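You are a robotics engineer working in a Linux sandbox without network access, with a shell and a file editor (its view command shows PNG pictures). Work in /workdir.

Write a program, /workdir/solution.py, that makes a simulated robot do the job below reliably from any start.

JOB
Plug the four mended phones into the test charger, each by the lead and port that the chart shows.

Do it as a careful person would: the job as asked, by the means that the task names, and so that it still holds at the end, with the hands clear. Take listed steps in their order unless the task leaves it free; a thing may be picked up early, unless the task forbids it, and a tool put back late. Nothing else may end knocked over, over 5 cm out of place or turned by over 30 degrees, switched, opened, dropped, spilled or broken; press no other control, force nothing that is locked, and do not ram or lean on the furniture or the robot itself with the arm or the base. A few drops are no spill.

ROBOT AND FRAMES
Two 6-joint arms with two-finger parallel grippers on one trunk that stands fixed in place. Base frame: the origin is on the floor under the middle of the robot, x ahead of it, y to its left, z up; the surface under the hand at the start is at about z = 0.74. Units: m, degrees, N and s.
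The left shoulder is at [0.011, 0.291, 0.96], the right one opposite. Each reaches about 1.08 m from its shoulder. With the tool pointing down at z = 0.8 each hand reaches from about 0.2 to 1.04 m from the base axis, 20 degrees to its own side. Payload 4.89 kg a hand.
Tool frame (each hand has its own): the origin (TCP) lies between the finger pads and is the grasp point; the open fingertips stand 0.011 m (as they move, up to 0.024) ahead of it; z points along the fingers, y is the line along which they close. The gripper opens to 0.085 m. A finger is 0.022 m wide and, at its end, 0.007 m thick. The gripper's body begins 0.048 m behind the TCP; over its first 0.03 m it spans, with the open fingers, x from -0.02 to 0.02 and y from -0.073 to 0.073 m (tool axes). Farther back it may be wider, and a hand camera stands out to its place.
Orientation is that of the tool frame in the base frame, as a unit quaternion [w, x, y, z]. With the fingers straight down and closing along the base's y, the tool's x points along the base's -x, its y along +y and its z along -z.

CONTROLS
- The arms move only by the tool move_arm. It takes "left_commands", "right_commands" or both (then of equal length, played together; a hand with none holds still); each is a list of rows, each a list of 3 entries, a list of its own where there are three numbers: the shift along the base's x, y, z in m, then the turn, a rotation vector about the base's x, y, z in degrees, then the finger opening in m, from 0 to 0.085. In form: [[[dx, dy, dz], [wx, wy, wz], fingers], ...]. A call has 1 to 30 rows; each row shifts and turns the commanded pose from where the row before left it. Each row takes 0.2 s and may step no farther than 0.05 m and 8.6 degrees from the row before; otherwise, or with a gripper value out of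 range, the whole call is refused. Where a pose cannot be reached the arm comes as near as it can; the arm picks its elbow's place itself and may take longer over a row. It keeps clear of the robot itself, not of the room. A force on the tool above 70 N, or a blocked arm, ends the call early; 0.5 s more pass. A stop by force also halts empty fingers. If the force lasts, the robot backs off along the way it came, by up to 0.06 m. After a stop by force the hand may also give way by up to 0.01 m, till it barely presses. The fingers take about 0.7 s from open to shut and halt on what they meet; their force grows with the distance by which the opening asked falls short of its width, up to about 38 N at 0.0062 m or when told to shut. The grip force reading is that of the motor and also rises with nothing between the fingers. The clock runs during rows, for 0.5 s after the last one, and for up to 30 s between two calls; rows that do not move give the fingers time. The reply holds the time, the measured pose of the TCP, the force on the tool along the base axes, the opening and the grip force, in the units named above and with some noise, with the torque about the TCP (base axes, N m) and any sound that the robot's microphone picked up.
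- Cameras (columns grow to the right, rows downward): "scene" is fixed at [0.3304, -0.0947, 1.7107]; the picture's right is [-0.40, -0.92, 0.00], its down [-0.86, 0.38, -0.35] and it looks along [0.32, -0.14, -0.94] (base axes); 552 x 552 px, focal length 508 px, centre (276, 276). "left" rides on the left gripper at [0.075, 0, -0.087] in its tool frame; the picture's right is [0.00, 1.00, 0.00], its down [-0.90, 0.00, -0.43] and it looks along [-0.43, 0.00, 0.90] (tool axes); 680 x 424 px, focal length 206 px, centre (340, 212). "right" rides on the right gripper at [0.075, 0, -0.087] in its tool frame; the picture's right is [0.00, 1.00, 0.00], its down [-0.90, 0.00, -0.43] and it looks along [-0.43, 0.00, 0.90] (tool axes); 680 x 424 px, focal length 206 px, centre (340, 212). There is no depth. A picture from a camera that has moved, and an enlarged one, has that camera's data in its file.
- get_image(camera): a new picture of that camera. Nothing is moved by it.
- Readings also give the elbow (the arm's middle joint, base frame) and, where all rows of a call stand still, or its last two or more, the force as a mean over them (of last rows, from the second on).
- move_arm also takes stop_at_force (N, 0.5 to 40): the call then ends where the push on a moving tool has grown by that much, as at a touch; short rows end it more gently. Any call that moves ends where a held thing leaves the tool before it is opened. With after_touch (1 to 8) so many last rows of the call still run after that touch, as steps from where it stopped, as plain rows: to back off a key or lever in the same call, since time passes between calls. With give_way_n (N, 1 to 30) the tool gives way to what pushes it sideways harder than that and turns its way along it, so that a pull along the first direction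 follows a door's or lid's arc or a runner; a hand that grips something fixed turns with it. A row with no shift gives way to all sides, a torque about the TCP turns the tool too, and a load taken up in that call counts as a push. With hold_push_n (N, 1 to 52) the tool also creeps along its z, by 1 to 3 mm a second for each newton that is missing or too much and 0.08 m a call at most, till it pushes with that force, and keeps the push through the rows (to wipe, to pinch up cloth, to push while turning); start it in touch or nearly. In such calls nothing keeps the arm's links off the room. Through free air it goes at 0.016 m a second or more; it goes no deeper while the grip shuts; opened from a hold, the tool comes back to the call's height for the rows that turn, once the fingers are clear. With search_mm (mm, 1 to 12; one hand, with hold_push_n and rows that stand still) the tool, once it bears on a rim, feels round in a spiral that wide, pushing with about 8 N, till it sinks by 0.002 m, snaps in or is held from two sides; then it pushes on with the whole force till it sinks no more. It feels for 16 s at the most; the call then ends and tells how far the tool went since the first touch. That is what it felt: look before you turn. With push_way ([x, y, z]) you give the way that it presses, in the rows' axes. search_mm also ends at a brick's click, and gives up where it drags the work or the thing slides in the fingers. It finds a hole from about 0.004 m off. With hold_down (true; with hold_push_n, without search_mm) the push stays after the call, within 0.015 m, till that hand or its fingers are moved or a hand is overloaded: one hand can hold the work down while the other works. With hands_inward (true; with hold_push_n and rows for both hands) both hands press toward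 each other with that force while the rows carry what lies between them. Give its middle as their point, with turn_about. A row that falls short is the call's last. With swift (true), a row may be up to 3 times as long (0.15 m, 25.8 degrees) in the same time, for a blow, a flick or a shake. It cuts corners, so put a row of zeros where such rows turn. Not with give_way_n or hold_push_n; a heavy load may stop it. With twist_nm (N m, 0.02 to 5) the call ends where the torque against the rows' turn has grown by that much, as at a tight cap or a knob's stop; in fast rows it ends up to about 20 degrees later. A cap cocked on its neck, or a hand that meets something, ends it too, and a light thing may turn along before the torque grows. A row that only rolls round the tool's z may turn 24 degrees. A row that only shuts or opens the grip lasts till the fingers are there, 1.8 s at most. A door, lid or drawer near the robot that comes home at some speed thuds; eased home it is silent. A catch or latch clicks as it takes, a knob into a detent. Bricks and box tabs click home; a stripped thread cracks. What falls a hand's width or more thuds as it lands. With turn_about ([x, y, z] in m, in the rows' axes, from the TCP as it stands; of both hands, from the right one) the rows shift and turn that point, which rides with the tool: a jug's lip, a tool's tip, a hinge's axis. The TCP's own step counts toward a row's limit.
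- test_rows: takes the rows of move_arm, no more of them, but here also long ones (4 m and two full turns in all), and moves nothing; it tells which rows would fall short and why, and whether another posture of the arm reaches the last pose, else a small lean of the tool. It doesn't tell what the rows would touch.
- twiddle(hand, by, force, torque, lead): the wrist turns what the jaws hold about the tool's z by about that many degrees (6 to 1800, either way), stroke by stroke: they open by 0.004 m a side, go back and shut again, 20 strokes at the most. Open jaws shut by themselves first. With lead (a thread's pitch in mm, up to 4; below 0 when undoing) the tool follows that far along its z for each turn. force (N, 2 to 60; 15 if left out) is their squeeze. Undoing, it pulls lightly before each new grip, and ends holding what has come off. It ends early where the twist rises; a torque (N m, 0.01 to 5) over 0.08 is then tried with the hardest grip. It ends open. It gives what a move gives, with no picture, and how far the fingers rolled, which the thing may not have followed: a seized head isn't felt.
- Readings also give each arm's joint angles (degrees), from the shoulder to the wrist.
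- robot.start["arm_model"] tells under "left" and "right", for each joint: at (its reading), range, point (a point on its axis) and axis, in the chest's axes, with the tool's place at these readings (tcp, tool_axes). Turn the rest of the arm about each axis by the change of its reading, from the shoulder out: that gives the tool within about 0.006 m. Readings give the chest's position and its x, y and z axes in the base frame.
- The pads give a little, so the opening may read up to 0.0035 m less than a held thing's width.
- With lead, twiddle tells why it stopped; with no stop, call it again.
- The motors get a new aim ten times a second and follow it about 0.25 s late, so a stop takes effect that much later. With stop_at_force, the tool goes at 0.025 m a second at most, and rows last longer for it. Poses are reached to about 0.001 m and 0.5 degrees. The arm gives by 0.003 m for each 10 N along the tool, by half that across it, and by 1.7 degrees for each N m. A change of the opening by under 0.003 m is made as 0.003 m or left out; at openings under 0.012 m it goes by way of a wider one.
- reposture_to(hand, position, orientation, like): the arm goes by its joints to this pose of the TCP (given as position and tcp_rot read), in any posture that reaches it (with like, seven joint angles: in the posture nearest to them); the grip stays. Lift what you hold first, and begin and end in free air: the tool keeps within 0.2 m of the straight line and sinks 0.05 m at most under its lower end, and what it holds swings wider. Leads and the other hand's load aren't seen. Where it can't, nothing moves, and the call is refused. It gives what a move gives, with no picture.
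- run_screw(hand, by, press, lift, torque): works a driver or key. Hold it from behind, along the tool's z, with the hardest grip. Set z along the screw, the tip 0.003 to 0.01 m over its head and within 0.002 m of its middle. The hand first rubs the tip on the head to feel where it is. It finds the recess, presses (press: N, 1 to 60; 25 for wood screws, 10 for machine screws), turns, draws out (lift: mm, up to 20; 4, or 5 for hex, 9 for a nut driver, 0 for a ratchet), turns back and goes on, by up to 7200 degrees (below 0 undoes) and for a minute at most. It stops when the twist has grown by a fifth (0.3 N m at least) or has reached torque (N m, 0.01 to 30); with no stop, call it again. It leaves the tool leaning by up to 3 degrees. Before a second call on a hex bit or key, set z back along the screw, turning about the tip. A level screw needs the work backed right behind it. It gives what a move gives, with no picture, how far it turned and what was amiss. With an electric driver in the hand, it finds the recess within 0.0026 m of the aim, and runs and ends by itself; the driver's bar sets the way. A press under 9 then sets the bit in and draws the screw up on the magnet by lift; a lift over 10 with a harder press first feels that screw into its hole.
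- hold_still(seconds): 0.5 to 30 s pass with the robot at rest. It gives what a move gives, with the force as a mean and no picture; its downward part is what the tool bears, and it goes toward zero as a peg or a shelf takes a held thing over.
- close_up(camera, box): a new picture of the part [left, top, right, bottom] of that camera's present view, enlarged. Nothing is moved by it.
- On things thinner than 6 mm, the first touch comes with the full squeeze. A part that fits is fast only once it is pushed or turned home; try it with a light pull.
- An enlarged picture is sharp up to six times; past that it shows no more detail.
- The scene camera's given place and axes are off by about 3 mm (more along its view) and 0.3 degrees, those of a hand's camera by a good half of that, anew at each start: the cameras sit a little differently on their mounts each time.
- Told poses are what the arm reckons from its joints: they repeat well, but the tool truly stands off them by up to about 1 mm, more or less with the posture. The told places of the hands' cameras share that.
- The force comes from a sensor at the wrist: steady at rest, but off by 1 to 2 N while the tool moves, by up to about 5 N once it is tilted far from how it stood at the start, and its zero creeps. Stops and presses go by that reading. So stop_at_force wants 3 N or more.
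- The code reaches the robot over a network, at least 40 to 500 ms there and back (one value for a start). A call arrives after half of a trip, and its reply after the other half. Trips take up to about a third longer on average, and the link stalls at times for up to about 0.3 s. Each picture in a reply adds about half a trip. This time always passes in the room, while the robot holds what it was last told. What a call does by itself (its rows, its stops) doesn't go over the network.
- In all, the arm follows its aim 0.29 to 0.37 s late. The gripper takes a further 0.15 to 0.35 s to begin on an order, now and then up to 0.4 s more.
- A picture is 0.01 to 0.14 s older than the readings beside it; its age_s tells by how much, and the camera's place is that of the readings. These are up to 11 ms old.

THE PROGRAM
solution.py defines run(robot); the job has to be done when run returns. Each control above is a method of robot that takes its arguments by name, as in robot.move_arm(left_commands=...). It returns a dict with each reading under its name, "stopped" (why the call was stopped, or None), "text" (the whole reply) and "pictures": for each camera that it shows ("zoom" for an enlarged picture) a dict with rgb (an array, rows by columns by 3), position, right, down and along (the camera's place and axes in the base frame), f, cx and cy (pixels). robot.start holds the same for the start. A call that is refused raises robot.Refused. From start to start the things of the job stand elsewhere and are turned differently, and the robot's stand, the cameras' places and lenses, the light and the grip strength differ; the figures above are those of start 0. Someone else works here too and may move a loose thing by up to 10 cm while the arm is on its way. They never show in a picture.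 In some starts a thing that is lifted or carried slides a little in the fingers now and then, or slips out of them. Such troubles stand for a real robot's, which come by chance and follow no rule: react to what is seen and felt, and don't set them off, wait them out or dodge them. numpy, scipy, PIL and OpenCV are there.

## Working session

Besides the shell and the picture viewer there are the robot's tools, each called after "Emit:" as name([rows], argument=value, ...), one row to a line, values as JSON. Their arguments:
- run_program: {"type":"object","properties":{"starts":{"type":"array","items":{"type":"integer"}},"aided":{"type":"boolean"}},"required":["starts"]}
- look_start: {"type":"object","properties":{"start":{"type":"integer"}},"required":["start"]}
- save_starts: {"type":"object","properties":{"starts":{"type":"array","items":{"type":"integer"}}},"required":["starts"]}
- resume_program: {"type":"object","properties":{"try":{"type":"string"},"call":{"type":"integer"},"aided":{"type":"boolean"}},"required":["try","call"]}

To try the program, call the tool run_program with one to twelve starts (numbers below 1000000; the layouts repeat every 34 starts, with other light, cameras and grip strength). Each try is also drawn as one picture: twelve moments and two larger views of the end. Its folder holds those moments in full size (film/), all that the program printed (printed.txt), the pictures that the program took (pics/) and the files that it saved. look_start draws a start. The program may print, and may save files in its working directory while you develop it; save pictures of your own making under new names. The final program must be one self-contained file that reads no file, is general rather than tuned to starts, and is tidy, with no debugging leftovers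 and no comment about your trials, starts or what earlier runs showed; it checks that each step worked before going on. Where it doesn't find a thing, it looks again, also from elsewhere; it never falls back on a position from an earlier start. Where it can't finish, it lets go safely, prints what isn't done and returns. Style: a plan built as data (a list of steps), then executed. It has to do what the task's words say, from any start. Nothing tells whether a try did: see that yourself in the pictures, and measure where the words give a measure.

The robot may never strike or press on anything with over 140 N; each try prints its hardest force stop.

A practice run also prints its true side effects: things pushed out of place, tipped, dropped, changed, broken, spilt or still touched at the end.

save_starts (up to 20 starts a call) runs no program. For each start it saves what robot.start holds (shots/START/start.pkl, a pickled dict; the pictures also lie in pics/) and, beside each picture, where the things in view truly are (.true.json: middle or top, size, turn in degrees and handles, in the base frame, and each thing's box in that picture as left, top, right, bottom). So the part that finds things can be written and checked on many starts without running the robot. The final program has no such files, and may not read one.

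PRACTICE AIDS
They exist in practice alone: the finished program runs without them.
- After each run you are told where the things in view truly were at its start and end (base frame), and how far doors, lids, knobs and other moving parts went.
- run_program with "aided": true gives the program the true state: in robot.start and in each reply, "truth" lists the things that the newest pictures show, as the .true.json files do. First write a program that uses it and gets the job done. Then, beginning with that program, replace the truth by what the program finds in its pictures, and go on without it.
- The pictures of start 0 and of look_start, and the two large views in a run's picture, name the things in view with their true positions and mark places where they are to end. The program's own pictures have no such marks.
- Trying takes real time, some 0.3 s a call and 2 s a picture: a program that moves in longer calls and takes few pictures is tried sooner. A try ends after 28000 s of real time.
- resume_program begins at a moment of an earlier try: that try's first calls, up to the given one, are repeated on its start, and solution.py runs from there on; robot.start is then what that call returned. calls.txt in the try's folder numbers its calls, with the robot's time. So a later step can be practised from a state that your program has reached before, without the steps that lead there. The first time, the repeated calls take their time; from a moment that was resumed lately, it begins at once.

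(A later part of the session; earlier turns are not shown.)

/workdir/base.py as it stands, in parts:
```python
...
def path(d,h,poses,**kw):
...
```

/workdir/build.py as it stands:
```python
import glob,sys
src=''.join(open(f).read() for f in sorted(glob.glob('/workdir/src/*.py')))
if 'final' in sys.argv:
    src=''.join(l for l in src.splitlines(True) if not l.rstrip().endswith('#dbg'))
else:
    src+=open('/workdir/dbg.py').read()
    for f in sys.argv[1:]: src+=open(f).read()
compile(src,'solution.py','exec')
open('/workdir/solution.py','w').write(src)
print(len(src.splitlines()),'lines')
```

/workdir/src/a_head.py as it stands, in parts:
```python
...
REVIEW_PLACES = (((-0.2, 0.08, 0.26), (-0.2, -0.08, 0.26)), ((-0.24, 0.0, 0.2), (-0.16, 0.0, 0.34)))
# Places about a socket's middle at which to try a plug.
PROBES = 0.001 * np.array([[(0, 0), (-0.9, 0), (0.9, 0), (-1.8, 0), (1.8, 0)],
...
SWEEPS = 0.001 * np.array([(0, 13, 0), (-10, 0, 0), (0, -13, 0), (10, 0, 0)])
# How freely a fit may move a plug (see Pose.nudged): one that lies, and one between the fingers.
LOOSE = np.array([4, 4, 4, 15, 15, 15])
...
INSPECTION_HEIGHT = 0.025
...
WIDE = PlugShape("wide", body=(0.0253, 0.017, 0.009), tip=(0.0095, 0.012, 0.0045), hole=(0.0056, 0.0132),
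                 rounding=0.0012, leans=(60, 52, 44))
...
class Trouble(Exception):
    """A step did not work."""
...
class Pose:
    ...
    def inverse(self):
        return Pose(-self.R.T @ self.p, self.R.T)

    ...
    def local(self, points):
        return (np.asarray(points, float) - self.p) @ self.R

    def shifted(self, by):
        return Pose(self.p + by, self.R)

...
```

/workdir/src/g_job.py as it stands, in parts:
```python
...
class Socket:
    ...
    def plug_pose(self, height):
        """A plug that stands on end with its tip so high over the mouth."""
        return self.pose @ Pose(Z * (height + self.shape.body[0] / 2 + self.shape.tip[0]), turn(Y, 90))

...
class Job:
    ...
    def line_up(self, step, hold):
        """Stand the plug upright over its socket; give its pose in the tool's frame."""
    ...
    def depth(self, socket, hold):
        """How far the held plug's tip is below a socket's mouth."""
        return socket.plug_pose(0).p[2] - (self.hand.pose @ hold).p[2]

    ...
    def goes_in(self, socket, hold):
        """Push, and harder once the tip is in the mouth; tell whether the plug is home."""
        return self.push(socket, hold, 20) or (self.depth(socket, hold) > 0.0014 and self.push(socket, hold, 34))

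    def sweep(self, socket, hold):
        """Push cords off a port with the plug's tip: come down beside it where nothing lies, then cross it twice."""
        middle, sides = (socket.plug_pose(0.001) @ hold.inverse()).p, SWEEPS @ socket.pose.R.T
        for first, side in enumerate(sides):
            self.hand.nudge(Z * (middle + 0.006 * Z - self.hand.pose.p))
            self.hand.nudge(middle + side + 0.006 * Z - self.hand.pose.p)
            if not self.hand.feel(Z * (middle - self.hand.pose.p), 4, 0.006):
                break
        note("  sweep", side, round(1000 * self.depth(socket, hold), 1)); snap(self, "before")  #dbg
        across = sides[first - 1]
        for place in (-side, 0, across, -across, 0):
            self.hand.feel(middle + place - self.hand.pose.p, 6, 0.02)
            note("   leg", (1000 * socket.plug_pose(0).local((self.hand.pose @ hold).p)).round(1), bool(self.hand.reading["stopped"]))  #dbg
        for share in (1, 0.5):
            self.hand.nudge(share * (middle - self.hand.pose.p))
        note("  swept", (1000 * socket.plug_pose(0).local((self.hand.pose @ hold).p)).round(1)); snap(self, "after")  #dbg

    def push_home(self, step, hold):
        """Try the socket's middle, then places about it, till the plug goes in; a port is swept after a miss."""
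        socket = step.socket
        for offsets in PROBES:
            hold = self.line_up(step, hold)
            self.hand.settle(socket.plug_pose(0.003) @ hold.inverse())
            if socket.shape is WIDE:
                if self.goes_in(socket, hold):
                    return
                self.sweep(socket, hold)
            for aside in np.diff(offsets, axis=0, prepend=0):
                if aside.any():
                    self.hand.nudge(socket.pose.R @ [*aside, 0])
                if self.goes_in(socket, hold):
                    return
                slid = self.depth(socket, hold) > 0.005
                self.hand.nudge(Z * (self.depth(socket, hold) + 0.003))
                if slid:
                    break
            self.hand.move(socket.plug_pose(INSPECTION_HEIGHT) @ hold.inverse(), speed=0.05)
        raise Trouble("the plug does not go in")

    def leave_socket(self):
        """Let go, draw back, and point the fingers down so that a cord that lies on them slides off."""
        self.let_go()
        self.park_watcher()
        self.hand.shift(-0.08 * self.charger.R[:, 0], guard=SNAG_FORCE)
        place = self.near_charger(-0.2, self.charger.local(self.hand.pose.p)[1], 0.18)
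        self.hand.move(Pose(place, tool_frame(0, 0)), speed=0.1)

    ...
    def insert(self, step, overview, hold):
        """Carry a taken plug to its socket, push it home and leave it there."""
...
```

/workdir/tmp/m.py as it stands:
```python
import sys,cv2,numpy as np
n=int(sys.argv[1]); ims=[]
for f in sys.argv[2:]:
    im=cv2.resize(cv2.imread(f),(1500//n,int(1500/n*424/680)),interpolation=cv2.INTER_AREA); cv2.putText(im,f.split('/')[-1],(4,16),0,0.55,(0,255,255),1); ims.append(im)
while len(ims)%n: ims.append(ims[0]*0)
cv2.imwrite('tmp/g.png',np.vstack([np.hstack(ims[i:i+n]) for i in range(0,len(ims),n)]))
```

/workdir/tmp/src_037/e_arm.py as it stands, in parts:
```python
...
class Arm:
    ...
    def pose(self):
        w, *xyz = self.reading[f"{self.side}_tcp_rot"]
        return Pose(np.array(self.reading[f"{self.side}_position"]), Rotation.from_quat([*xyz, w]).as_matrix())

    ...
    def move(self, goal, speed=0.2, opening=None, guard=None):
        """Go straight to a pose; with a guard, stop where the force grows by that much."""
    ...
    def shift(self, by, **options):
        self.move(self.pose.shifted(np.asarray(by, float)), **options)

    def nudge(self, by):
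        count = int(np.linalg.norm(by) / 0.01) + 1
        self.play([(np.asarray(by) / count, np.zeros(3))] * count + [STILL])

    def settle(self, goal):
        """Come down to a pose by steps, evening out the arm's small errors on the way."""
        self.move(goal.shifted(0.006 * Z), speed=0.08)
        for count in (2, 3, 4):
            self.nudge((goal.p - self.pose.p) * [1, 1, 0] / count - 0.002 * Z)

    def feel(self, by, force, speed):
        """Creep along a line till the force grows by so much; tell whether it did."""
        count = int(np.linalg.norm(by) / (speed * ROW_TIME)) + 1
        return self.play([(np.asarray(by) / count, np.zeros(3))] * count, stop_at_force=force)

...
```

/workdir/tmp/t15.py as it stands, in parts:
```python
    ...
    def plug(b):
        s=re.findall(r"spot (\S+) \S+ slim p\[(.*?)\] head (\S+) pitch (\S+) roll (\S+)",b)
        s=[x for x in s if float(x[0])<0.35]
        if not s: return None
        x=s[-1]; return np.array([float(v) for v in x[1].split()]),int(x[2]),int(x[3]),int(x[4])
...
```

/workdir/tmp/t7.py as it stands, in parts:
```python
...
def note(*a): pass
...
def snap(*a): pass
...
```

Emit:
resume_program(try="037_start169", call=226)

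```text
start 169: the program ran to its end; ended at 653 s after 70 calls; force stops 0; side effects: charge yellow lead wide is still touched; picture: runs/039_start169/film.png
truly, at the start (base frame, m): yellow lead middle [0.617, -0.143, 0.743]; wide yellow plug middle [0.704, -0.078, 0.744], turned -68.0 degrees; slim yellow plug middle [0.711, -0.131, 0.744], turned -65.0 degrees; blue lead middle [0.638, -0.227, 0.744]; wide blue plug middle [0.735, -0.202, 0.744], turned -87.0 degrees; slim blue plug middle [0.737, -0.251, 0.744], turned -94.0 degrees; orange lead middle [0.699, -0.38, 0.742]; wide orange plug middle [0.8, -0.367, 0.744], turned -97.0 degrees; slim orange plug middle [0.794, -0.417, 0.744], turned -97.0 degrees; red lead middle [0.705, 0.027, 0.742]; wide red plug middle [0.806, 0.037, 0.744], turned -99.0 degrees; slim red plug middle [0.799, -0.012, 0.744], turned -99.0 degrees; bridge contact middle [0.656, 0.121, 0.755], turned -90.0 degrees; plus contact middle [0.722, 0.121, 0.755], turned -90.0 degrees; minus contact middle [0.656, 0.169, 0.755], turned -90.0 degrees; bridge contact middle [0.722, 0.169, 0.755], turned -90.0 degrees
truly, at the end (base frame, m): yellow lead middle [0.83, -0.16, 0.809]; wide yellow plug middle [0.827, -0.099, 0.824], turned 90.0 degrees; slim yellow plug middle [0.742, -0.099, 0.749], turned -130.0 degrees; blue lead middle [0.77, -0.119, 0.766]; wide blue plug middle [0.66, -0.146, 0.744], turned -62.0 degrees; slim blue plug middle [0.753, -0.228, 0.749], turned -47.0 degrees; orange lead middle [0.882, -0.196, 0.868]; wide orange plug middle [0.826, -0.187, 0.789], turned 91.0 degrees; slim orange plug middle [0.903, -0.288, 0.899], turned 91.0 degrees; red lead middle [0.881, -0.191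, 0.851]; wide red plug middle [0.826, -0.23, 0.788], turned 90.0 degrees; slim red plug middle [0.903, -0.206, 0.899], turned 89.0 degrees; pink phone middle [0.903, -0.124, 0.816], turned -90.0 degrees; white phone middle [0.903, -0.042, 0.816], turned -90.0 degrees; black phone middle [0.903, -0.206, 0.816], turned -90.0 degrees; green phone middle [0.903, -0.288, 0.816], turned -90.0 degrees
```

```bash
cd /workdir && cat runs/039_start169/log.txt | cut -c1-200; ls runs/039_start169; python3 tmp/m.py 2 runs/039_start169/w*.jpg
```

```text
[1.0137 0.9796 1.0074]
[0.9536 0.9951 1.0566]
  kept 1 inspect
  tilt [ 0.1 -0.7  0. ]
  inspect [0.03 0.11] [ 0.5  0.4 -0.5] [ 0. -0.  0.] wide p[ 0.8255 -0.0977  0.8233] head -10 pitch -90 roll -6
  push 20 [-0.2  2.1  0.7] None 0.0168
  sweep [0.    0.013 0.   ] -1.1
   leg [ -0.7 -12.7  -0.4] False
   leg [-1.8  0.1 -0.2] False
   leg [-0.2 -0.3 10.3] False
   leg [ -1.3   0.8 -10.3] False
   leg [-2.1  0.2 -0.1] False
  swept [-1.4  0.3 -0. ]
  push 20 [0.4 2.3 1.1] None 0.0168
  push 20 [0.6 2.6 0.3] None 0.0168
  push 20 [1.  1.8 1.6] None 0.0168
  push 20 [ 0.5  2.9 -0.3] None 0.0168
  push 20 [0.7 2.8 3.3] None 0.0168
  kept 5 inspect
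  tilt [-0.  -1.3  0. ]
  inspect [0.04 0.11] [-0.1 -0.2 -0.2] [-0.2 -0.1 -0. ] wide p[ 0.8258 -0.0987  0.8234] head -61 pitch -90 roll -56
  push 20 [0.2 1.9 0.5] None 0.0168
  sweep [0.    0.013 0.   ] -1.7
   leg [ -2.5 -12.1   0.4] False
   leg [-1.4  0.3  0.3] False
   leg [-0.8 -0.5 10.9] False
   leg [-2.1  0.1 -9.2] False
   leg [-1.3  1.1  0.4] False
  swept [-1.7  0.1  0.2]
  push 20 [0.5 1.7 0.4] None 0.0168
  push 20 [0.3 1.5 0.3] None 0.0168
  push 20 [0.2 0.8 0. ] None 0.0168
  push 20 [ 0.2  1.7 -1. ] None 0.0168
  push 20 [0.6 2.  3.9] None 0.0168
TROUBLE the plug does not go in
calls.txt
film
film.png
hang.txt
k001_inspect.pkl
k005_inspect.pkl
log.txt
pics
printed.txt
s002_inspect.png
s006_inspect.png
solution.py
w003_before.jpg
w004_after.jpg
w007_before.jpg
w008_after.jpg
```

View /workdir/tmp/g.png

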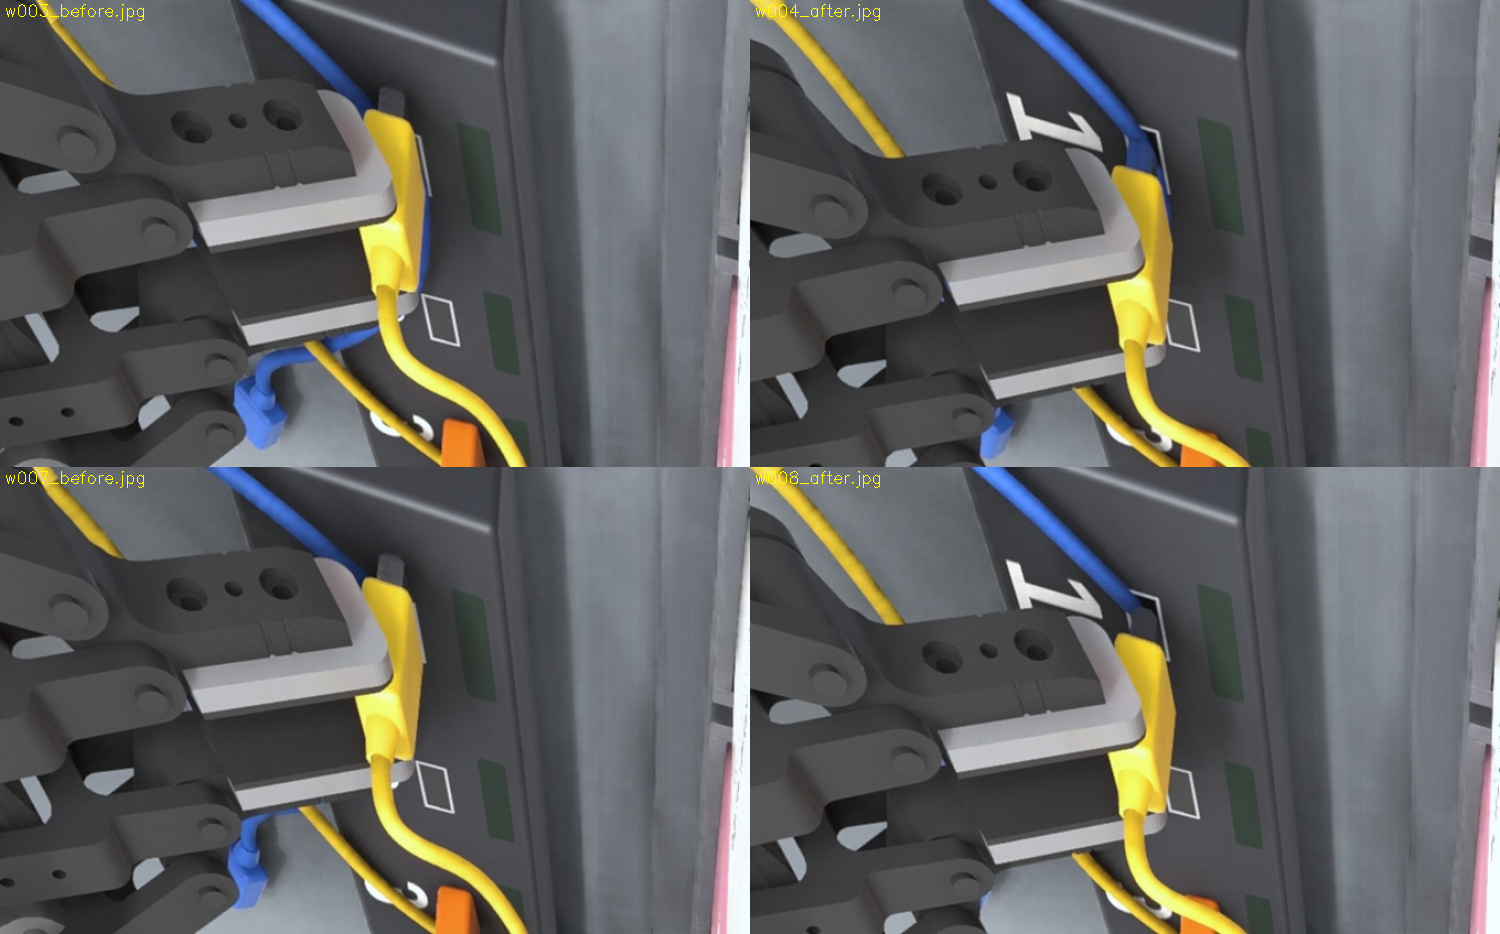

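```bash
cd /workdir && grep -c "sweep" runs/03[3-7]*/log.txt 2>/dev/null | grep -v ":0"; grep -h -A6 "blocked" runs/03[3-7]*/log.txt | head -40; cat ed.py
python3 - <<'EOF'
import sys; sys.path.insert(0,'/workdir')
from ed import *
s=open(G).read()
a=s.index("    def sweep(self, socket, hold):"); b=s.index("    def push_home(self")
s=s[:a]+'''    def sweep(self, socket, hold):
        """Set the plug's tip down behind a port, and draw it to the front to push cords off the charger."""
        middle, ahead = socket.plug_pose(0) @ hold.inverse(), socket.pose.R[:, 0]
        self.hand.nudge(Z * (self.depth(socket, hold) + 0.008))
        self.hand.move(middle.shifted(0.016 * ahead + 0.008 * Z), speed=0.05)
        self.hand.feel(-0.009 * Z, 3, 0.006)
        note("  sweep", round(1000 * self.depth(socket, hold), 1)); snap(self, "before")  #dbg
        for reach in (0.006, -0.006, -0.02, -0.035):
            self.hand.feel(middle.p + reach * ahead + 0.0005 * Z - self.hand.pose.p, 8, 0.02)
            note("   leg", (1000 * socket.plug_pose(0).local((self.hand.pose @ hold).p)).round(1), bool(self.hand.reading["stopped"])); snap(self, "leg")  #dbg
        self.hand.shift(0.015 * Z, speed=0.05)

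'''+s[b:]
a=s.index("    def push_home(self"); b=s.index("    def leave_socket(self")
s=s[:a]+'''    def goes_in_about(self, socket, hold, offsets):
        """Try a plug at places about a socket's middle; tell whether it went home."""
        self.hand.settle(socket.plug_pose(0.003) @ hold.inverse())
        for aside in np.diff(offsets, axis=0, prepend=0):
            if aside.any():
                self.hand.nudge(socket.pose.R @ [*aside, 0])
            if self.goes_in(socket, hold):
                return True
            slid = self.depth(socket, hold) > 0.005
            self.hand.nudge(Z * (self.depth(socket, hold) + 0.003))
            if slid:
                break
        return False

    def push_home(self, step, hold):
        """Try the socket's middle, then places about it, till the plug goes in; a port is swept after a miss."""
        socket = step.socket
        for offsets in PROBES:
            hold = self.line_up(step, hold)
            if self.goes_in_about(socket, hold, offsets):
                return
            if socket.shape is WIDE:
                self.sweep(socket, hold)
            self.hand.move(socket.plug_pose(INSPECTION_HEIGHT) @ hold.inverse(), speed=0.05)
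            snap(self, "after")  #dbg
        raise Trouble("the plug does not go in")

'''+s[b:]
open(G,'w').write(s)
s=open(A).read()
a=s.index("# Places about a socket's middle at which"); b=s.index("# How freely a fit")
s=s[:a]+'''# Rounds of places about a socket's middle, in millimetres, at which to try a plug.
PROBES = ([(0, 0)], [(0, 0), (-0.9, 0), (0.9, 0), (-1.8, 0), (1.8, 0)],
          [(0, 0), (0, 0.9), (0, -0.9), (-2.6, 0), (2.6, 0)])
'''+s[b:]
open(A,'w').write(s)
s=open(G).read()
s=s.replace("np.diff(offsets, axis=0, prepend=0):","np.diff(offsets, axis=0, prepend=0) / 1000:")
open(G,'w').write(s)
EOF
python3 tmp/mk169.py
```

```text
runs/037_start165/log.txt:1
  blocked -1.3
  sweep [0.    0.013 0.   ] -1.8
  swept [-1.4  0.5 -0.2]
  push 20 [ 2.7  0.2 -0.4] None 0.0131
  push 34 [ 6.1  0.5 -0.9] snap 0.0128
  review the red lead into the black phone 0.25 [-2.  -0.1 -2.5]
review []
def sub(f,a,b):
    s=open(f).read(); assert s.count(a)==1,(f,a,s.count(a)); open(f,'w').write(s.replace(a,b))
def between(f,a,b,new):
    s=open(f).read(); i=s.index(a); j=s.index(b,i); open(f,'w').write(s[:i]+new+s[j:])
A='src/a_head.py'; B='src/b_view.py'; C='src/c_fixture.py'; D='src/d_leads.py'; E='src/e_arm.py'; F='src/f_grasp.py'; G='src/g_job.py'
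1785 lines
```

Emit:
resume_program(try="037_start169", call=226)

```text
start 169: the program ran to its end; ended at 668 s after 95 calls; force stops 0; side effects: charge yellow lead wide is still touched; picture: runs/040_start169/film.png
truly, at the start (base frame, m): yellow lead middle [0.617, -0.143, 0.743]; wide yellow plug middle [0.704, -0.078, 0.744], turned -68.0 degrees; slim yellow plug middle [0.711, -0.131, 0.744], turned -65.0 degrees; blue lead middle [0.638, -0.227, 0.744]; wide blue plug middle [0.735, -0.202, 0.744], turned -87.0 degrees; slim blue plug middle [0.737, -0.251, 0.744], turned -94.0 degrees; orange lead middle [0.699, -0.38, 0.742]; wide orange plug middle [0.8, -0.367, 0.744], turned -97.0 degrees; slim orange plug middle [0.794, -0.417, 0.744], turned -97.0 degrees; red lead middle [0.705, 0.027, 0.742]; wide red plug middle [0.806, 0.037, 0.744], turned -99.0 degrees; slim red plug middle [0.799, -0.012, 0.744], turned -99.0 degrees; bridge contact middle [0.656, 0.121, 0.755], turned -90.0 degrees; plus contact middle [0.722, 0.121, 0.755], turned -90.0 degrees; minus contact middle [0.656, 0.169, 0.755], turned -90.0 degrees; bridge contact middle [0.722, 0.169, 0.755], turned -90.0 degrees
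truly, at the end (base frame, m): yellow lead middle [0.83, -0.16, 0.808]; wide yellow plug middle [0.826, -0.098, 0.824], turned 90.0 degrees; slim yellow plug middle [0.742, -0.099, 0.748], turned -132.0 degrees; blue lead middle [0.768, -0.117, 0.763]; wide blue plug middle [0.662, -0.145, 0.744], turned -62.0 degrees; slim blue plug middle [0.748, -0.227, 0.747], turned -107.0 degrees; orange lead middle [0.882, -0.196, 0.868]; wide orange plug middle [0.826, -0.187, 0.789], turned 91.0 degrees; slim orange plug middle [0.903, -0.288, 0.899], turned 91.0 degrees; red lead middle [0.881, -0.191, 0.851]; wide red plug middle [0.826, -0.23, 0.788], turned 90.0 degrees; slim red plug middle [0.903, -0.206, 0.899], turned 89.0 degrees; pink phone middle [0.903, -0.124, 0.816], turned -90.0 degrees; white phone middle [0.903, -0.042, 0.816], turned -90.0 degrees; black phone middle [0.903, -0.206, 0.816], turned -90.0 degrees; green phone middle [0.903, -0.288, 0.816], turned -90.0 degrees
```

```bash
cd /workdir && cat runs/040_start169/log.txt | cut -c1-200; python3 tmp/m.py 3 $(ls runs/040_start169/w*.jpg | head -12)
```

```text
[1.0214 0.9829 0.9964]
[0.9542 0.9959 1.0551]
  kept 1 inspect
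  tilt [-0.  -0.8  0. ]
  inspect [0.03 0.1 ] [ 0.4  0.1 -0.8] [-0.1 -0.  -0. ] wide p[ 0.8253 -0.0977  0.8233] head -56 pitch -90 roll -44
  push 20 [-0.4  1.6  0.2] None 0.0168
  sweep 0.4
   leg [ 0.1 -0.1  5.3] False
   leg [-0.5 -0.2 -5.6] False
   leg [ -0.8   0.5 -20. ] False
   leg [ -0.3   0.5 -34.9] False
  kept 9 inspect
  tilt [-0.  -1.3  0. ]
  inspect [0.03 0.11] [-0.   0.1 -0.1] [-0.1 -0.1 -0. ] wide p[ 0.8253 -0.0988  0.8234] head -59 pitch -90 roll -53
  push 20 [1.1 0.5 1.5] None 0.0168
  push 20 [0.1 1.6 0.4] None 0.0168
  push 20 [0.9 2.3 2. ] None 0.0168
  push 20 [0.4 2.6 0.5] None 0.0168
  push 20 [0.8 2.  3. ] None 0.0168
  sweep 0.8
   leg [0.2 0.2 5.9] False
   leg [-0.8 -0.6 -5.8] False
   leg [ -1.2   0.3 -20.7] False
   leg [ -0.1  -0.  -34.6] False
  kept 17 inspect
  tilt [-0.   1.4 -0. ]
  inspect [0.04 0.11] [-0.2 -0.1 -0.1] [ 0.1  0.1 -0. ] wide p[ 0.8256 -0.0977  0.8243] head 171 pitch -90 roll -11
  push 20 [-0.5  1.3  0.5] None 0.0168
  push 20 [0.1 2.1 0.8] None 0.0168
  push 20 [-0.2  0.7  1. ] None 0.0168
  push 20 [-0.  -0.5 -3. ] None 0.0168
  push 20 [0.7 0.3 2.8] None 0.0168
  sweep 0.9
   leg [-0.7 -0.4  6.1] False
   leg [-0.3 -0.2 -6. ] False
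   leg [ -0.9  -0.6 -19.9] False
   leg [  0.1   0.  -34.8] False
TROUBLE the plug does not go in
```

View /workdir/tmp/g.png

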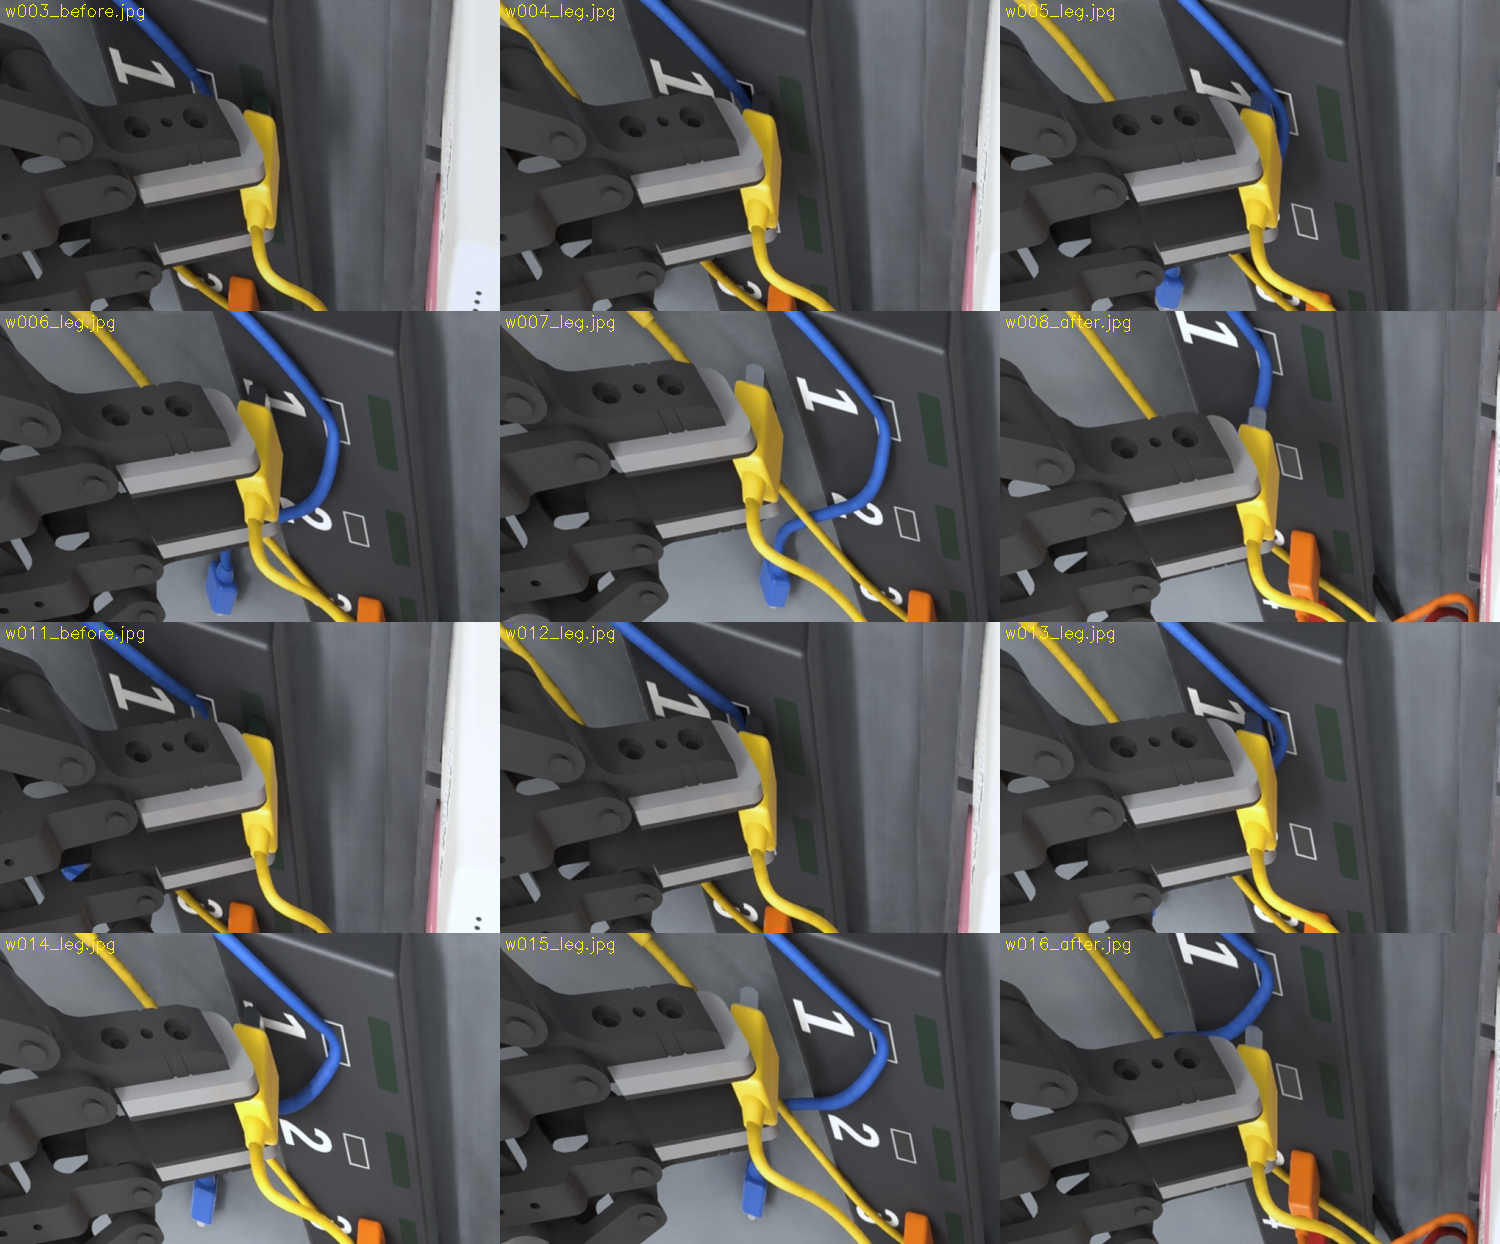

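```bash
cd /workdir && for f in runs/03[0-7]*/log.txt; do n=$(grep -c "push 20.*None" $f); [ "$n" -gt 2 ] && echo $f $n; done; echo; grep -h "push 20" runs/03[347]*/log.txt | awk '{print}' | grep None | head -70; sed -n 129,175p runs/037_start169/log.txt | cut -c1-170
```

```text
runs/030_start14/log.txt 3
runs/030_start15/log.txt 3
runs/030_start18/log.txt 4
runs/031_start23/log.txt 3
runs/031_start24/log.txt 14
runs/032_start27/log.txt 9
runs/033_start29/log.txt 7
runs/034_start46/log.txt 3
runs/034_start50/log.txt 3
runs/037_start126/log.txt 3
runs/037_start135/log.txt 3
runs/037_start165/log.txt 12
runs/037_start169/log.txt 16
runs/037_start29/log.txt 8

  push 20 [-1.8 -1.5 -0.1] None 0.0168
  push 20 [-0.9 -1.8 -0.5] None 0.0168
  push 20 [-0.8 -1.5 -0.3] None 0.0168
  push 20 [-0.5 -2.4 -1.8] None 0.0168
  push 20 [-1.4 -3.6  0.8] None 0.0168
  push 20 [ 2.6 -0.4  0.4] None 0.0131
  push 20 [ 2.8  0.1 -0.1] None 0.0131
  push 20 [ 3.  -0.1  0.4] None 0.0172
  push 20 [ 2.9  0.2 -0.4] None 0.0133
  push 20 [ 2.1  0.1 -0.3] None 0.0133
  push 20 [ 2.9 -0.2 -0.3] None 0.0129
  push 20 [-0.5 -1.8  0.3] None 0.0127
  push 20 [ 1.5 -0.4 -0.4] None 0.0128
  push 20 [ 3.   0.8 -0. ] None 0.0133
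  push 20 [ 0.7  0.2 -0.1] None 0.0129
  push 20 [-0.2  0.1 -0.4] None 0.0128
  push 20 [-0.5  0.  -1.3] None 0.0128
  push 20 [6.8 0.1 0.1] None 0.0172
  push 20 [ 1.2  1.8 -0.6] None 0.0172
  push 20 [ 3.3 -0.4  0.4] None 0.0173
  push 20 [0.4 0.  0.8] None 0.0168
  push 20 [-0.2  0.5 -0.6] None 0.0128
  push 20 [-0.1  0.3 -1. ] None 0.0128
  push 20 [ 5.7 -0.1 -0.2] None 0.0173
  push 20 [3.3 0.9 0.1] None 0.0171
  push 20 [ 3.8  0.6 -0.5] None 0.0171
  push 20 [ 4.2  0.3 -0.4] None 0.0132
  push 20 [ 6.3 -0.2 -0.2] None 0.0132
  push 20 [ 1.5 -1.1  0.6] None 0.0167
  push 20 [ 3.2 -0.  -0.1] None 0.0131
  push 20 [ 3.2  0.  -0.1] None 0.0132
  push 20 [ 3.5 -0.3  0.3] None 0.0132
  push 20 [3.4 0.  0.2] None 0.0132
  push 20 [3.4 0.1 0.1] None 0.0173
  push 20 [ 2.9  0.4 -0.1] None 0.0173
  push 20 [-1.1 -1.7  0.8] None 0.0167
  push 20 [-0.3 -1.7 -0.2] None 0.0167
  push 20 [ 1.1 -2.   1.8] None 0.0173
  push 20 [-0.  -2.  -0.4] None 0.0167
  push 20 [ 1.7 -1.6  2.2] None 0.0167
  push 20 [ 3.1 -0.1 -0.1] None 0.0173
  push 20 [ 2.7  0.2 -0.4] None 0.0131
  push 20 [ 0.5 -0.6 -0.3] None 0.0128
  push 20 [ 0.4 -0.2 -1. ] None 0.0128
  push 20 [ 0.5 -0.2  0.7] None 0.0128
  push 20 [ 0.7  0.  -1.6] None 0.0128
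  push 20 [ 0.5 -0.1  1.9] None 0.0128
  push 20 [ 3.7 -0.2  0. ] None 0.0132
  push 20 [0.4 2.6 0.5] None 0.0168
  push 20 [0.5 3.1 0.6] None 0.0168
  push 20 [0.9 2.2 1.6] None 0.0168
  push 20 [ 0.2  3.3 -0.4] None 0.0168
  push 20 [0.6 2.  2.2] None 0.0168
  push 20 [0.2 2.  0.8] None 0.0168
  push 20 [0.6 3.9 0.9] None 0.0168
  push 20 [1.  1.7 0.8] None 0.0168
  push 20 [-0.9 -0.2 -2.2] None 0.0168
  push 20 [1.  1.9 3.3] None 0.0168
  push 20 [1.4 0.8 0.2] None 0.0172
  push 20 [ 1.4 -0.1 -0.6] None 0.0172
  push 20 [1.8 0.4 1.3] None 0.0172
  push 20 [4.2 0.6 1.6] None 0.0172
  push 20 [2.2 0.3 0.3] None 0.0168
  push 20 [-1.5 -1.2  0.4] None 0.0168
  push 20 [-1.2 -2.1 -0.3] None 0.0168
  push 20 [ 1.4 -3.   1.1] None 0.0168
  push 20 [ 1.4 -2.6 -0.9] None 0.0168
  push 20 [ 2.2 -2.5  2.6] None 0.0168
  push 20 [-0.1 -1.4  0.7] None 0.0168
  push 20 [ 1.   0.7 -0.1] None 0.0173
review ['the yellow lead into port 1']
review ['the yellow lead into port 1']
  covered yellow 0
  covered blue 0
STEP the yellow lead into port 1 2 (752.6, 41, 329)
  kept 31 survey
  spot 0.23 0.15 wide p[ 0.5973 -0.0473  0.747 ] head -156 pitch 0 roll -39
  spot 0.11 0.18 wide p[ 0.6929 -0.0676  0.7486] head -16 pitch -0 roll -88
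  spot 0.13 0.19 wide p[ 0.6923 -0.0674  0.749 ] head 164 pitch 3 roll 88
  kept 32 survey
  spot 0.09 0.2 wide p[ 0.6931 -0.0676  0.7487] head -16 pitch -1 roll -89
  spot 0.1 0.2 wide p[ 0.6925 -0.0674  0.7487] head -16 pitch -1 roll -89
  grasp None
  lay_out 0.0 0.5
  closed 0.0092 [0.3 0.5 0.8]
  lay_pose [-0.13   0.1   -0.036] 0 52
review ['the yellow lead into port 1']
review ['the yellow lead into port 1']
  covered yellow 0
  covered blue 0
STEP the yellow lead into port 1 3 (843.5, 52, 365)
  kept 34 survey
  spot 0.09 0.38 wide p[ 0.705  -0.0683  0.7448] head -45 pitch -1 roll -1
  spot 0.26 0.13 wide p[ 0.6061 -0.0165  0.7442] head -159 pitch -0 roll 2
  kept 35 survey
  spot 0.1 0.36 wide p[ 0.7051 -0.0685  0.7443] head -45 pitch -1 roll 0
  grasp (np.float64(0.7), 0.029)
  hover 0.06 wide p[ 0.7052 -0.0686  0.7443] head -45 pitch -1 roll 0
  closed 0.01 [-1.4  1.5  3.8]
  TROUBLE the fingers did not get the plug by its sides
review ['the yellow lead into port 1']
review ['the yellow lead into port 1']
  covered yellow 0
  covered blue 0
STEP the yellow lead into port 1 4 (904.4, 61, 398)
  kept 38 survey
  spot 0.11 0.34 wide p[ 0.7001 -0.0595  0.7446] head -42 pitch -0 roll -4
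  spot 0.24 0.14 wide p[ 0.6069 -0.0158  0.7455] head -160 pitch 0 roll -89
  kept 39 survey
  spot 0.1 0.33 wide p[ 0.7001 -0.0594  0.7445] head -42 pitch 0 roll -2
  grasp None
  lay_out 0.0 0.2
  closed 0.0168 [-0.1 -0.  -0.3]
  lay_pose [-0.13   0.1   -0.036] 0 0
  arm thud None
review ['the yellow lead into port 1']
review ['the yellow lead into port 1']
```

```bash
cd /workdir && grep -n "FLIPS" -r tmp/*.py exp.py dev.py 2>/dev/null | cut -c1-200; cat runs/036_start131/printed.txt runs/036_start135/printed.txt; ls runs | tail -60 | tr '\n' ' '
```

```text
tmp/c1.py:27:        print(num(f),sv.plug and tell(sv.plug),out,FLIPS,flush=True); FLIPS.clear()
tmp/c2.py:7:        p=plug_at(views,lead,SH[shape],pts,spot,0.74); a,b=FLIPS[-1]
Mishap: the plug does not go in.
Mishap: the fingers did not get the plug by its sides.
Mishap: the plug does not go in.
Mishap: the fingers did not get the plug by its sides.
Mishap: the fingers came down on something.
Mishap: the fingers came down on something.
Mishap: the fingers came down on something.
032_start27 032_start28 033_start29 033_start30 033_start32 033_start33 033_start34 033_start35 033_start36 033_start37 033_start57 033_start61 033_start62 033_start65 034_start38 034_start39 034_start40 034_start43 034_start44 034_start45 034_start46 034_start47 034_start48 034_start49 034_start50 034_start51 035_start102 035_start103 035_start104 035_start105 035_start109 035_start110 035_start133 035_start52 035_start53 035_start54 035_start55 035_start56 036_start125 036_start126 036_start127 036_start128 036_start129 036_start130 036_start131 036_start132 036_start134 036_start135 036_start143 036_start144 037_start126 037_start128 037_start131 037_start135 037_start160 037_start165 037_start169 037_start29 039_start169 040_start169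 
```

```bash
cd /workdir && cat src/b_view.py; cat tmp/ov.py; cat tmp/t20.py | head -40; python3 tmp/ov.py 037_start169 0
```

```text
# ---------------------------------------------------------------- pictures

@dataclass
class Calibration:
    """Corrections of a camera: of its told place (see Pose.nudged) and of its colour cast."""
    mount: np.ndarray = field(default_factory=lambda: np.zeros(6))
    gains: np.ndarray = field(default_factory=lambda: np.ones(3))


class View:
    """A picture with its camera; blinds are boxes that hide what lies behind them."""

    def __init__(self, picture, calibration, blinds=()):
        self.rgb = (picture["rgb"] * calibration.gains).astype(np.float32)
        self.blinds = list(blinds)
        self.strictness = 1.0
        axes = np.array([picture["right"], picture["down"], picture["along"]], float).T
        self.told = Pose(np.array(picture["position"], float), Rotation.from_matrix(axes).as_matrix())
        self.camera = self.told.nudged(calibration.mount)
        self.f = float(picture["f"])
        self.centre = np.array([picture["cx"], picture["cy"]], float) - 0.5

    def project(self, points):
        local = self.camera.local(points)
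        return self.centre + self.f * local[..., :2] / np.maximum(local[..., 2:], 1e-4)

    def rays(self, pixels):
        flat = (np.asarray(pixels, float) - self.centre) / self.f
        return unit(np.concatenate([flat, np.ones_like(flat[..., :1])], axis=-1) @ self.camera.R.T)

    def on_plane(self, pixels, point, normal=Z):
        rays = self.rays(pixels)
        return self.camera.p + rays * ((point - self.camera.p) @ normal / (rays @ normal))[..., None]

    def shows(self, points, margin=0):
        pixels = self.project(points)
        return np.all((pixels >= margin) & (pixels <= np.array(self.rgb.shape[1::-1]) - 1 - margin), axis=-1)

    def sample(self, image, points, how=cv2.INTER_LINEAR):
        """The values of an image of this view at a two-dimensional grid of points."""
        return cv2.remap(image, self.project(points).astype(np.float32), None, how)

    def pixel_size(self, points):
        return self.camera.local(points)[..., 2] / self.f

    @cached_property
    def grey(self):
        return self.rgb.mean(axis=2)

    @cached_property
    def masks(self):
        """For each lead, the pixels of its colour, and those beside them that glare has made paler."""
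        hue, saturation, value = cv2.split(cv2.cvtColor(cv2.GaussianBlur(self.rgb, (0, 0), 0.7), cv2.COLOR_RGB2HSV))
        masks = {}
        for colour, (low, high, least) in LEAD_COLOURS.items():
            tinted = (saturation * value > 16) & ((hue - low) % 360 < high - low) & (saturation > 0.6 * least)
            sure = tinted & (saturation > self.strictness * least)
            share, light = (cv2.blur(sure * image, (61, 61)) for image in (np.ones_like(value), value))
            masks[colour] = sure | tinted & (share > 0.01) & (value * share > light)
        return masks

    def other_leads(self, colour):
        return np.any([mask for name, mask in self.masks.items() if name != colour], axis=0)


def disc(radius):
    return cv2.getStructuringElement(cv2.MORPH_ELLIPSE, (2 * round(radius) + 1,) * 2)


def plane_grid(pose, half_x, half_y, step):
    """Points of the plane z = 0 of a pose; rows run along its x, columns along its y."""
    xs, ys = (step * np.arange(-round(half / step), round(half / step) + 1) for half in (half_x, half_y))
    gx, gy = np.meshgrid(xs, ys, indexing="ij")
    return pose.place(np.stack([gx, gy, np.zeros_like(gx)], axis=-1))


def peak(score, grid):
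    """The place of a score map's maximum, between the grid's points, and its height."""
    row, column = np.unravel_index(np.argmax(score[1:-1, 1:-1]), np.subtract(score.shape, 2))
    row, column = row + 1, column + 1
    place = grid[row, column].copy()
    for before, after in (((row - 1, column), (row + 1, column)), ((row, column - 1), (row, column + 1))):
        bend = score[before] - 2 * score[row, column] + score[after]
        if bend < 0:
            place += (grid[after] - grid[before]) / 2 * np.clip((score[before] - score[after]) / (2 * bend), -1, 1)
    return place, float(score[row, column])


import sys,glob,json,cv2,numpy as np
d=sys.argv[1]; lo=int(sys.argv[2]); hi=int(sys.argv[3]) if len(sys.argv)>3 else 9999
ims=[]
for f in sorted(glob.glob(f'/workdir/runs/{d}/pics/*_zoom.json'),key=lambda f:int(f.split('/')[-1].split('_')[0])):
    j=json.load(open(f)); n=int(f.split('/')[-1].split('_')[0])
    if abs(j['position'][2]-1.16)<0.006 and lo<=n<=hi:
        im=cv2.imread(f[:-4]+'png')[::-1,::-1]; h,w=im.shape[:2]; im=im[int(h*.08):int(h*.88),int(w*.2):int(w*.8)]
        im=cv2.resize(im,(250,208),interpolation=cv2.INTER_AREA); cv2.putText(im,str(n),(4,16),0,0.55,(0,255,255),1); ims.append(im)
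print(len(ims))
while len(ims)%6: ims.append(ims[0]*0)
cv2.imwrite('/workdir/tmp/g.png',np.vstack([np.hstack(ims[i:i+6]) for i in range(0,len(ims),6)]))
import sys,pickle,numpy as np,runpy,time
sys.path.insert(0,'/workdir')
16
```

View /workdir/tmp/g.png

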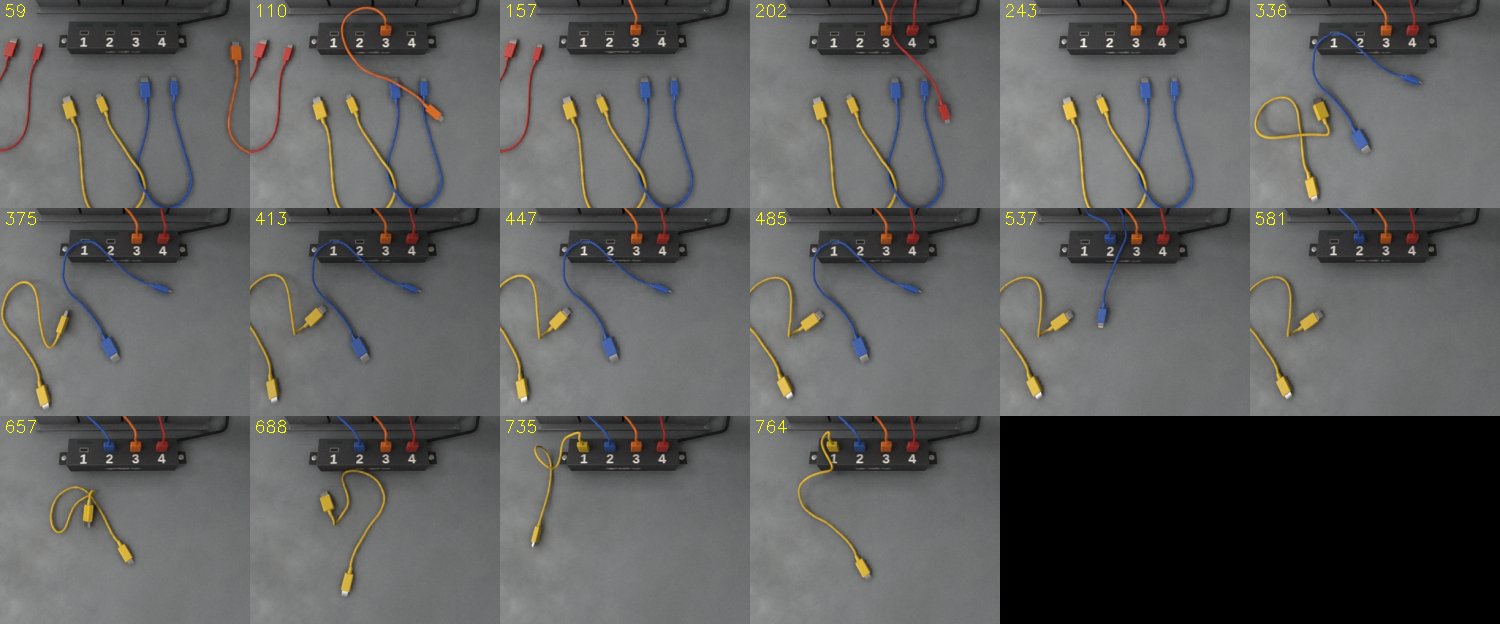

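```bash
cd /workdir && grep -n "def crossings" -A28 src/d_leads.py; python3 - <<'EOF'
import cv2,glob,numpy as np
im=cv2.imread('/workdir/runs/037_start169/pics/243_zoom.png')[::-1,::-1]; print(im.shape)
h,w=im.shape[:2]
a=cv2.resize(im,(900,int(900*h/w)))
c=im[int(h*.62):int(h*.98),int(w*.42):int(w*.70)]
c=cv2.resize(c,(int(a.shape[0]*c.shape[1]/c.shape[0]),a.shape[0]),interpolation=cv2.INTER_CUBIC)
cv2.imwrite('/workdir/tmp/g.png',np.hstack([a,c]))
EOF
grep -n "covered\|STEP\|arm " runs/037_start169/log.txt | head -30
```

```text
21:def crossings(own, others, pixel_size):
22-    """In how many places the pixels of other leads cut those of one lead in two."""
23-    labels, _ = ndimage.label(own, np.ones((3, 3)))
24-    own = own & (np.bincount(labels.ravel()) * pixel_size ** 2 > 1.5e-5)[labels]
25-    bridges = cv2.dilate(others.astype(np.uint8), disc(2)) & cv2.dilate(own.astype(np.uint8), disc(0.009 / pixel_size))
26-    pieces, joined = (ndimage.label(mask, np.ones((3, 3)))[0][own] for mask in (own, own | (bridges > 0)))
27-    return len(set(pieces)) - len(set(joined))
28-
29-
30-def thickness_map(view, colour, pixel_size):
31-    """For each pixel, how many pixels it lies inside the lead's outline, also where another lead covers it."""
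32-    closed = cv2.morphologyEx(view.masks[colour].astype(np.uint8), cv2.MORPH_CLOSE, disc(0.005 / pixel_size))
33-    whole = view.masks[colour] | (closed > 0) & view.other_leads(colour)
34-    whole = cv2.morphologyEx(whole.astype(np.uint8), cv2.MORPH_CLOSE, disc(1))
35-    return cv2.distanceTransform(whole, cv2.DIST_L2, cv2.DIST_MASK_PRECISE)
36-
37-
38-def lead_points(views, colour, focus):
39-    """Points along a lead's middle, each with the radius of the ball that fits there in all views."""
40-    maps = [thickness_map(view, colour, view.pixel_size(focus)) for view in views]
41-    heights = np.arange(TABLE_Z, TABLE_Z + 0.25, 0.0015)
42-    found = []
43-    for view, thickness in zip(views, maps):
44-        ridge = (thickness >= ndimage.maximum_filter(thickness, 3) - 0.5) & (thickness > 1)
45-        pixels = np.argwhere(ridge)[:, ::-1]
46-        pixels = pixels[::1 + len(pixels) // 1500]
47-        if len(pixels) == 0:
48-            return np.zeros((0, 3)), np.zeros(0)
49-        rays = view.rays(pixels)
(424, 680, 3)
23:  covered yellow 1
24:  covered blue 1
25:  covered orange 0
26:  covered red 0
27:STEP the orange lead into port 3 0 (64.2, 4, 49)
40:  covered yellow 1
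41:  covered blue 2
42:  covered orange 0
43:  covered red 0
44:STEP the orange lead into the green phone 0 (176.3, 10, 89)
56:  covered yellow 1
57:  covered blue 1
58:  covered red 0
59:STEP the red lead into port 4 0 (262.3, 13, 129)
72:  covered yellow 1
73:  covered blue 1
74:  covered red 1
75:STEP the red lead into the black phone 0 (386.9, 20, 168)
86:  covered yellow 1
87:  covered blue 1
88:STEP the yellow lead into port 1 0 (466.9, 23, 206)
116:  covered yellow 0
117:  covered blue 0
118:STEP the yellow lead into port 1 1 (662.1, 34, 293)
131:  covered yellow 0
132:  covered blue 0
133:STEP the yellow lead into port 1 2 (752.6, 41, 329)
147:  covered yellow 0
148:  covered blue 0
149:STEP the yellow lead into port 1 3 (843.5, 52, 365)
```

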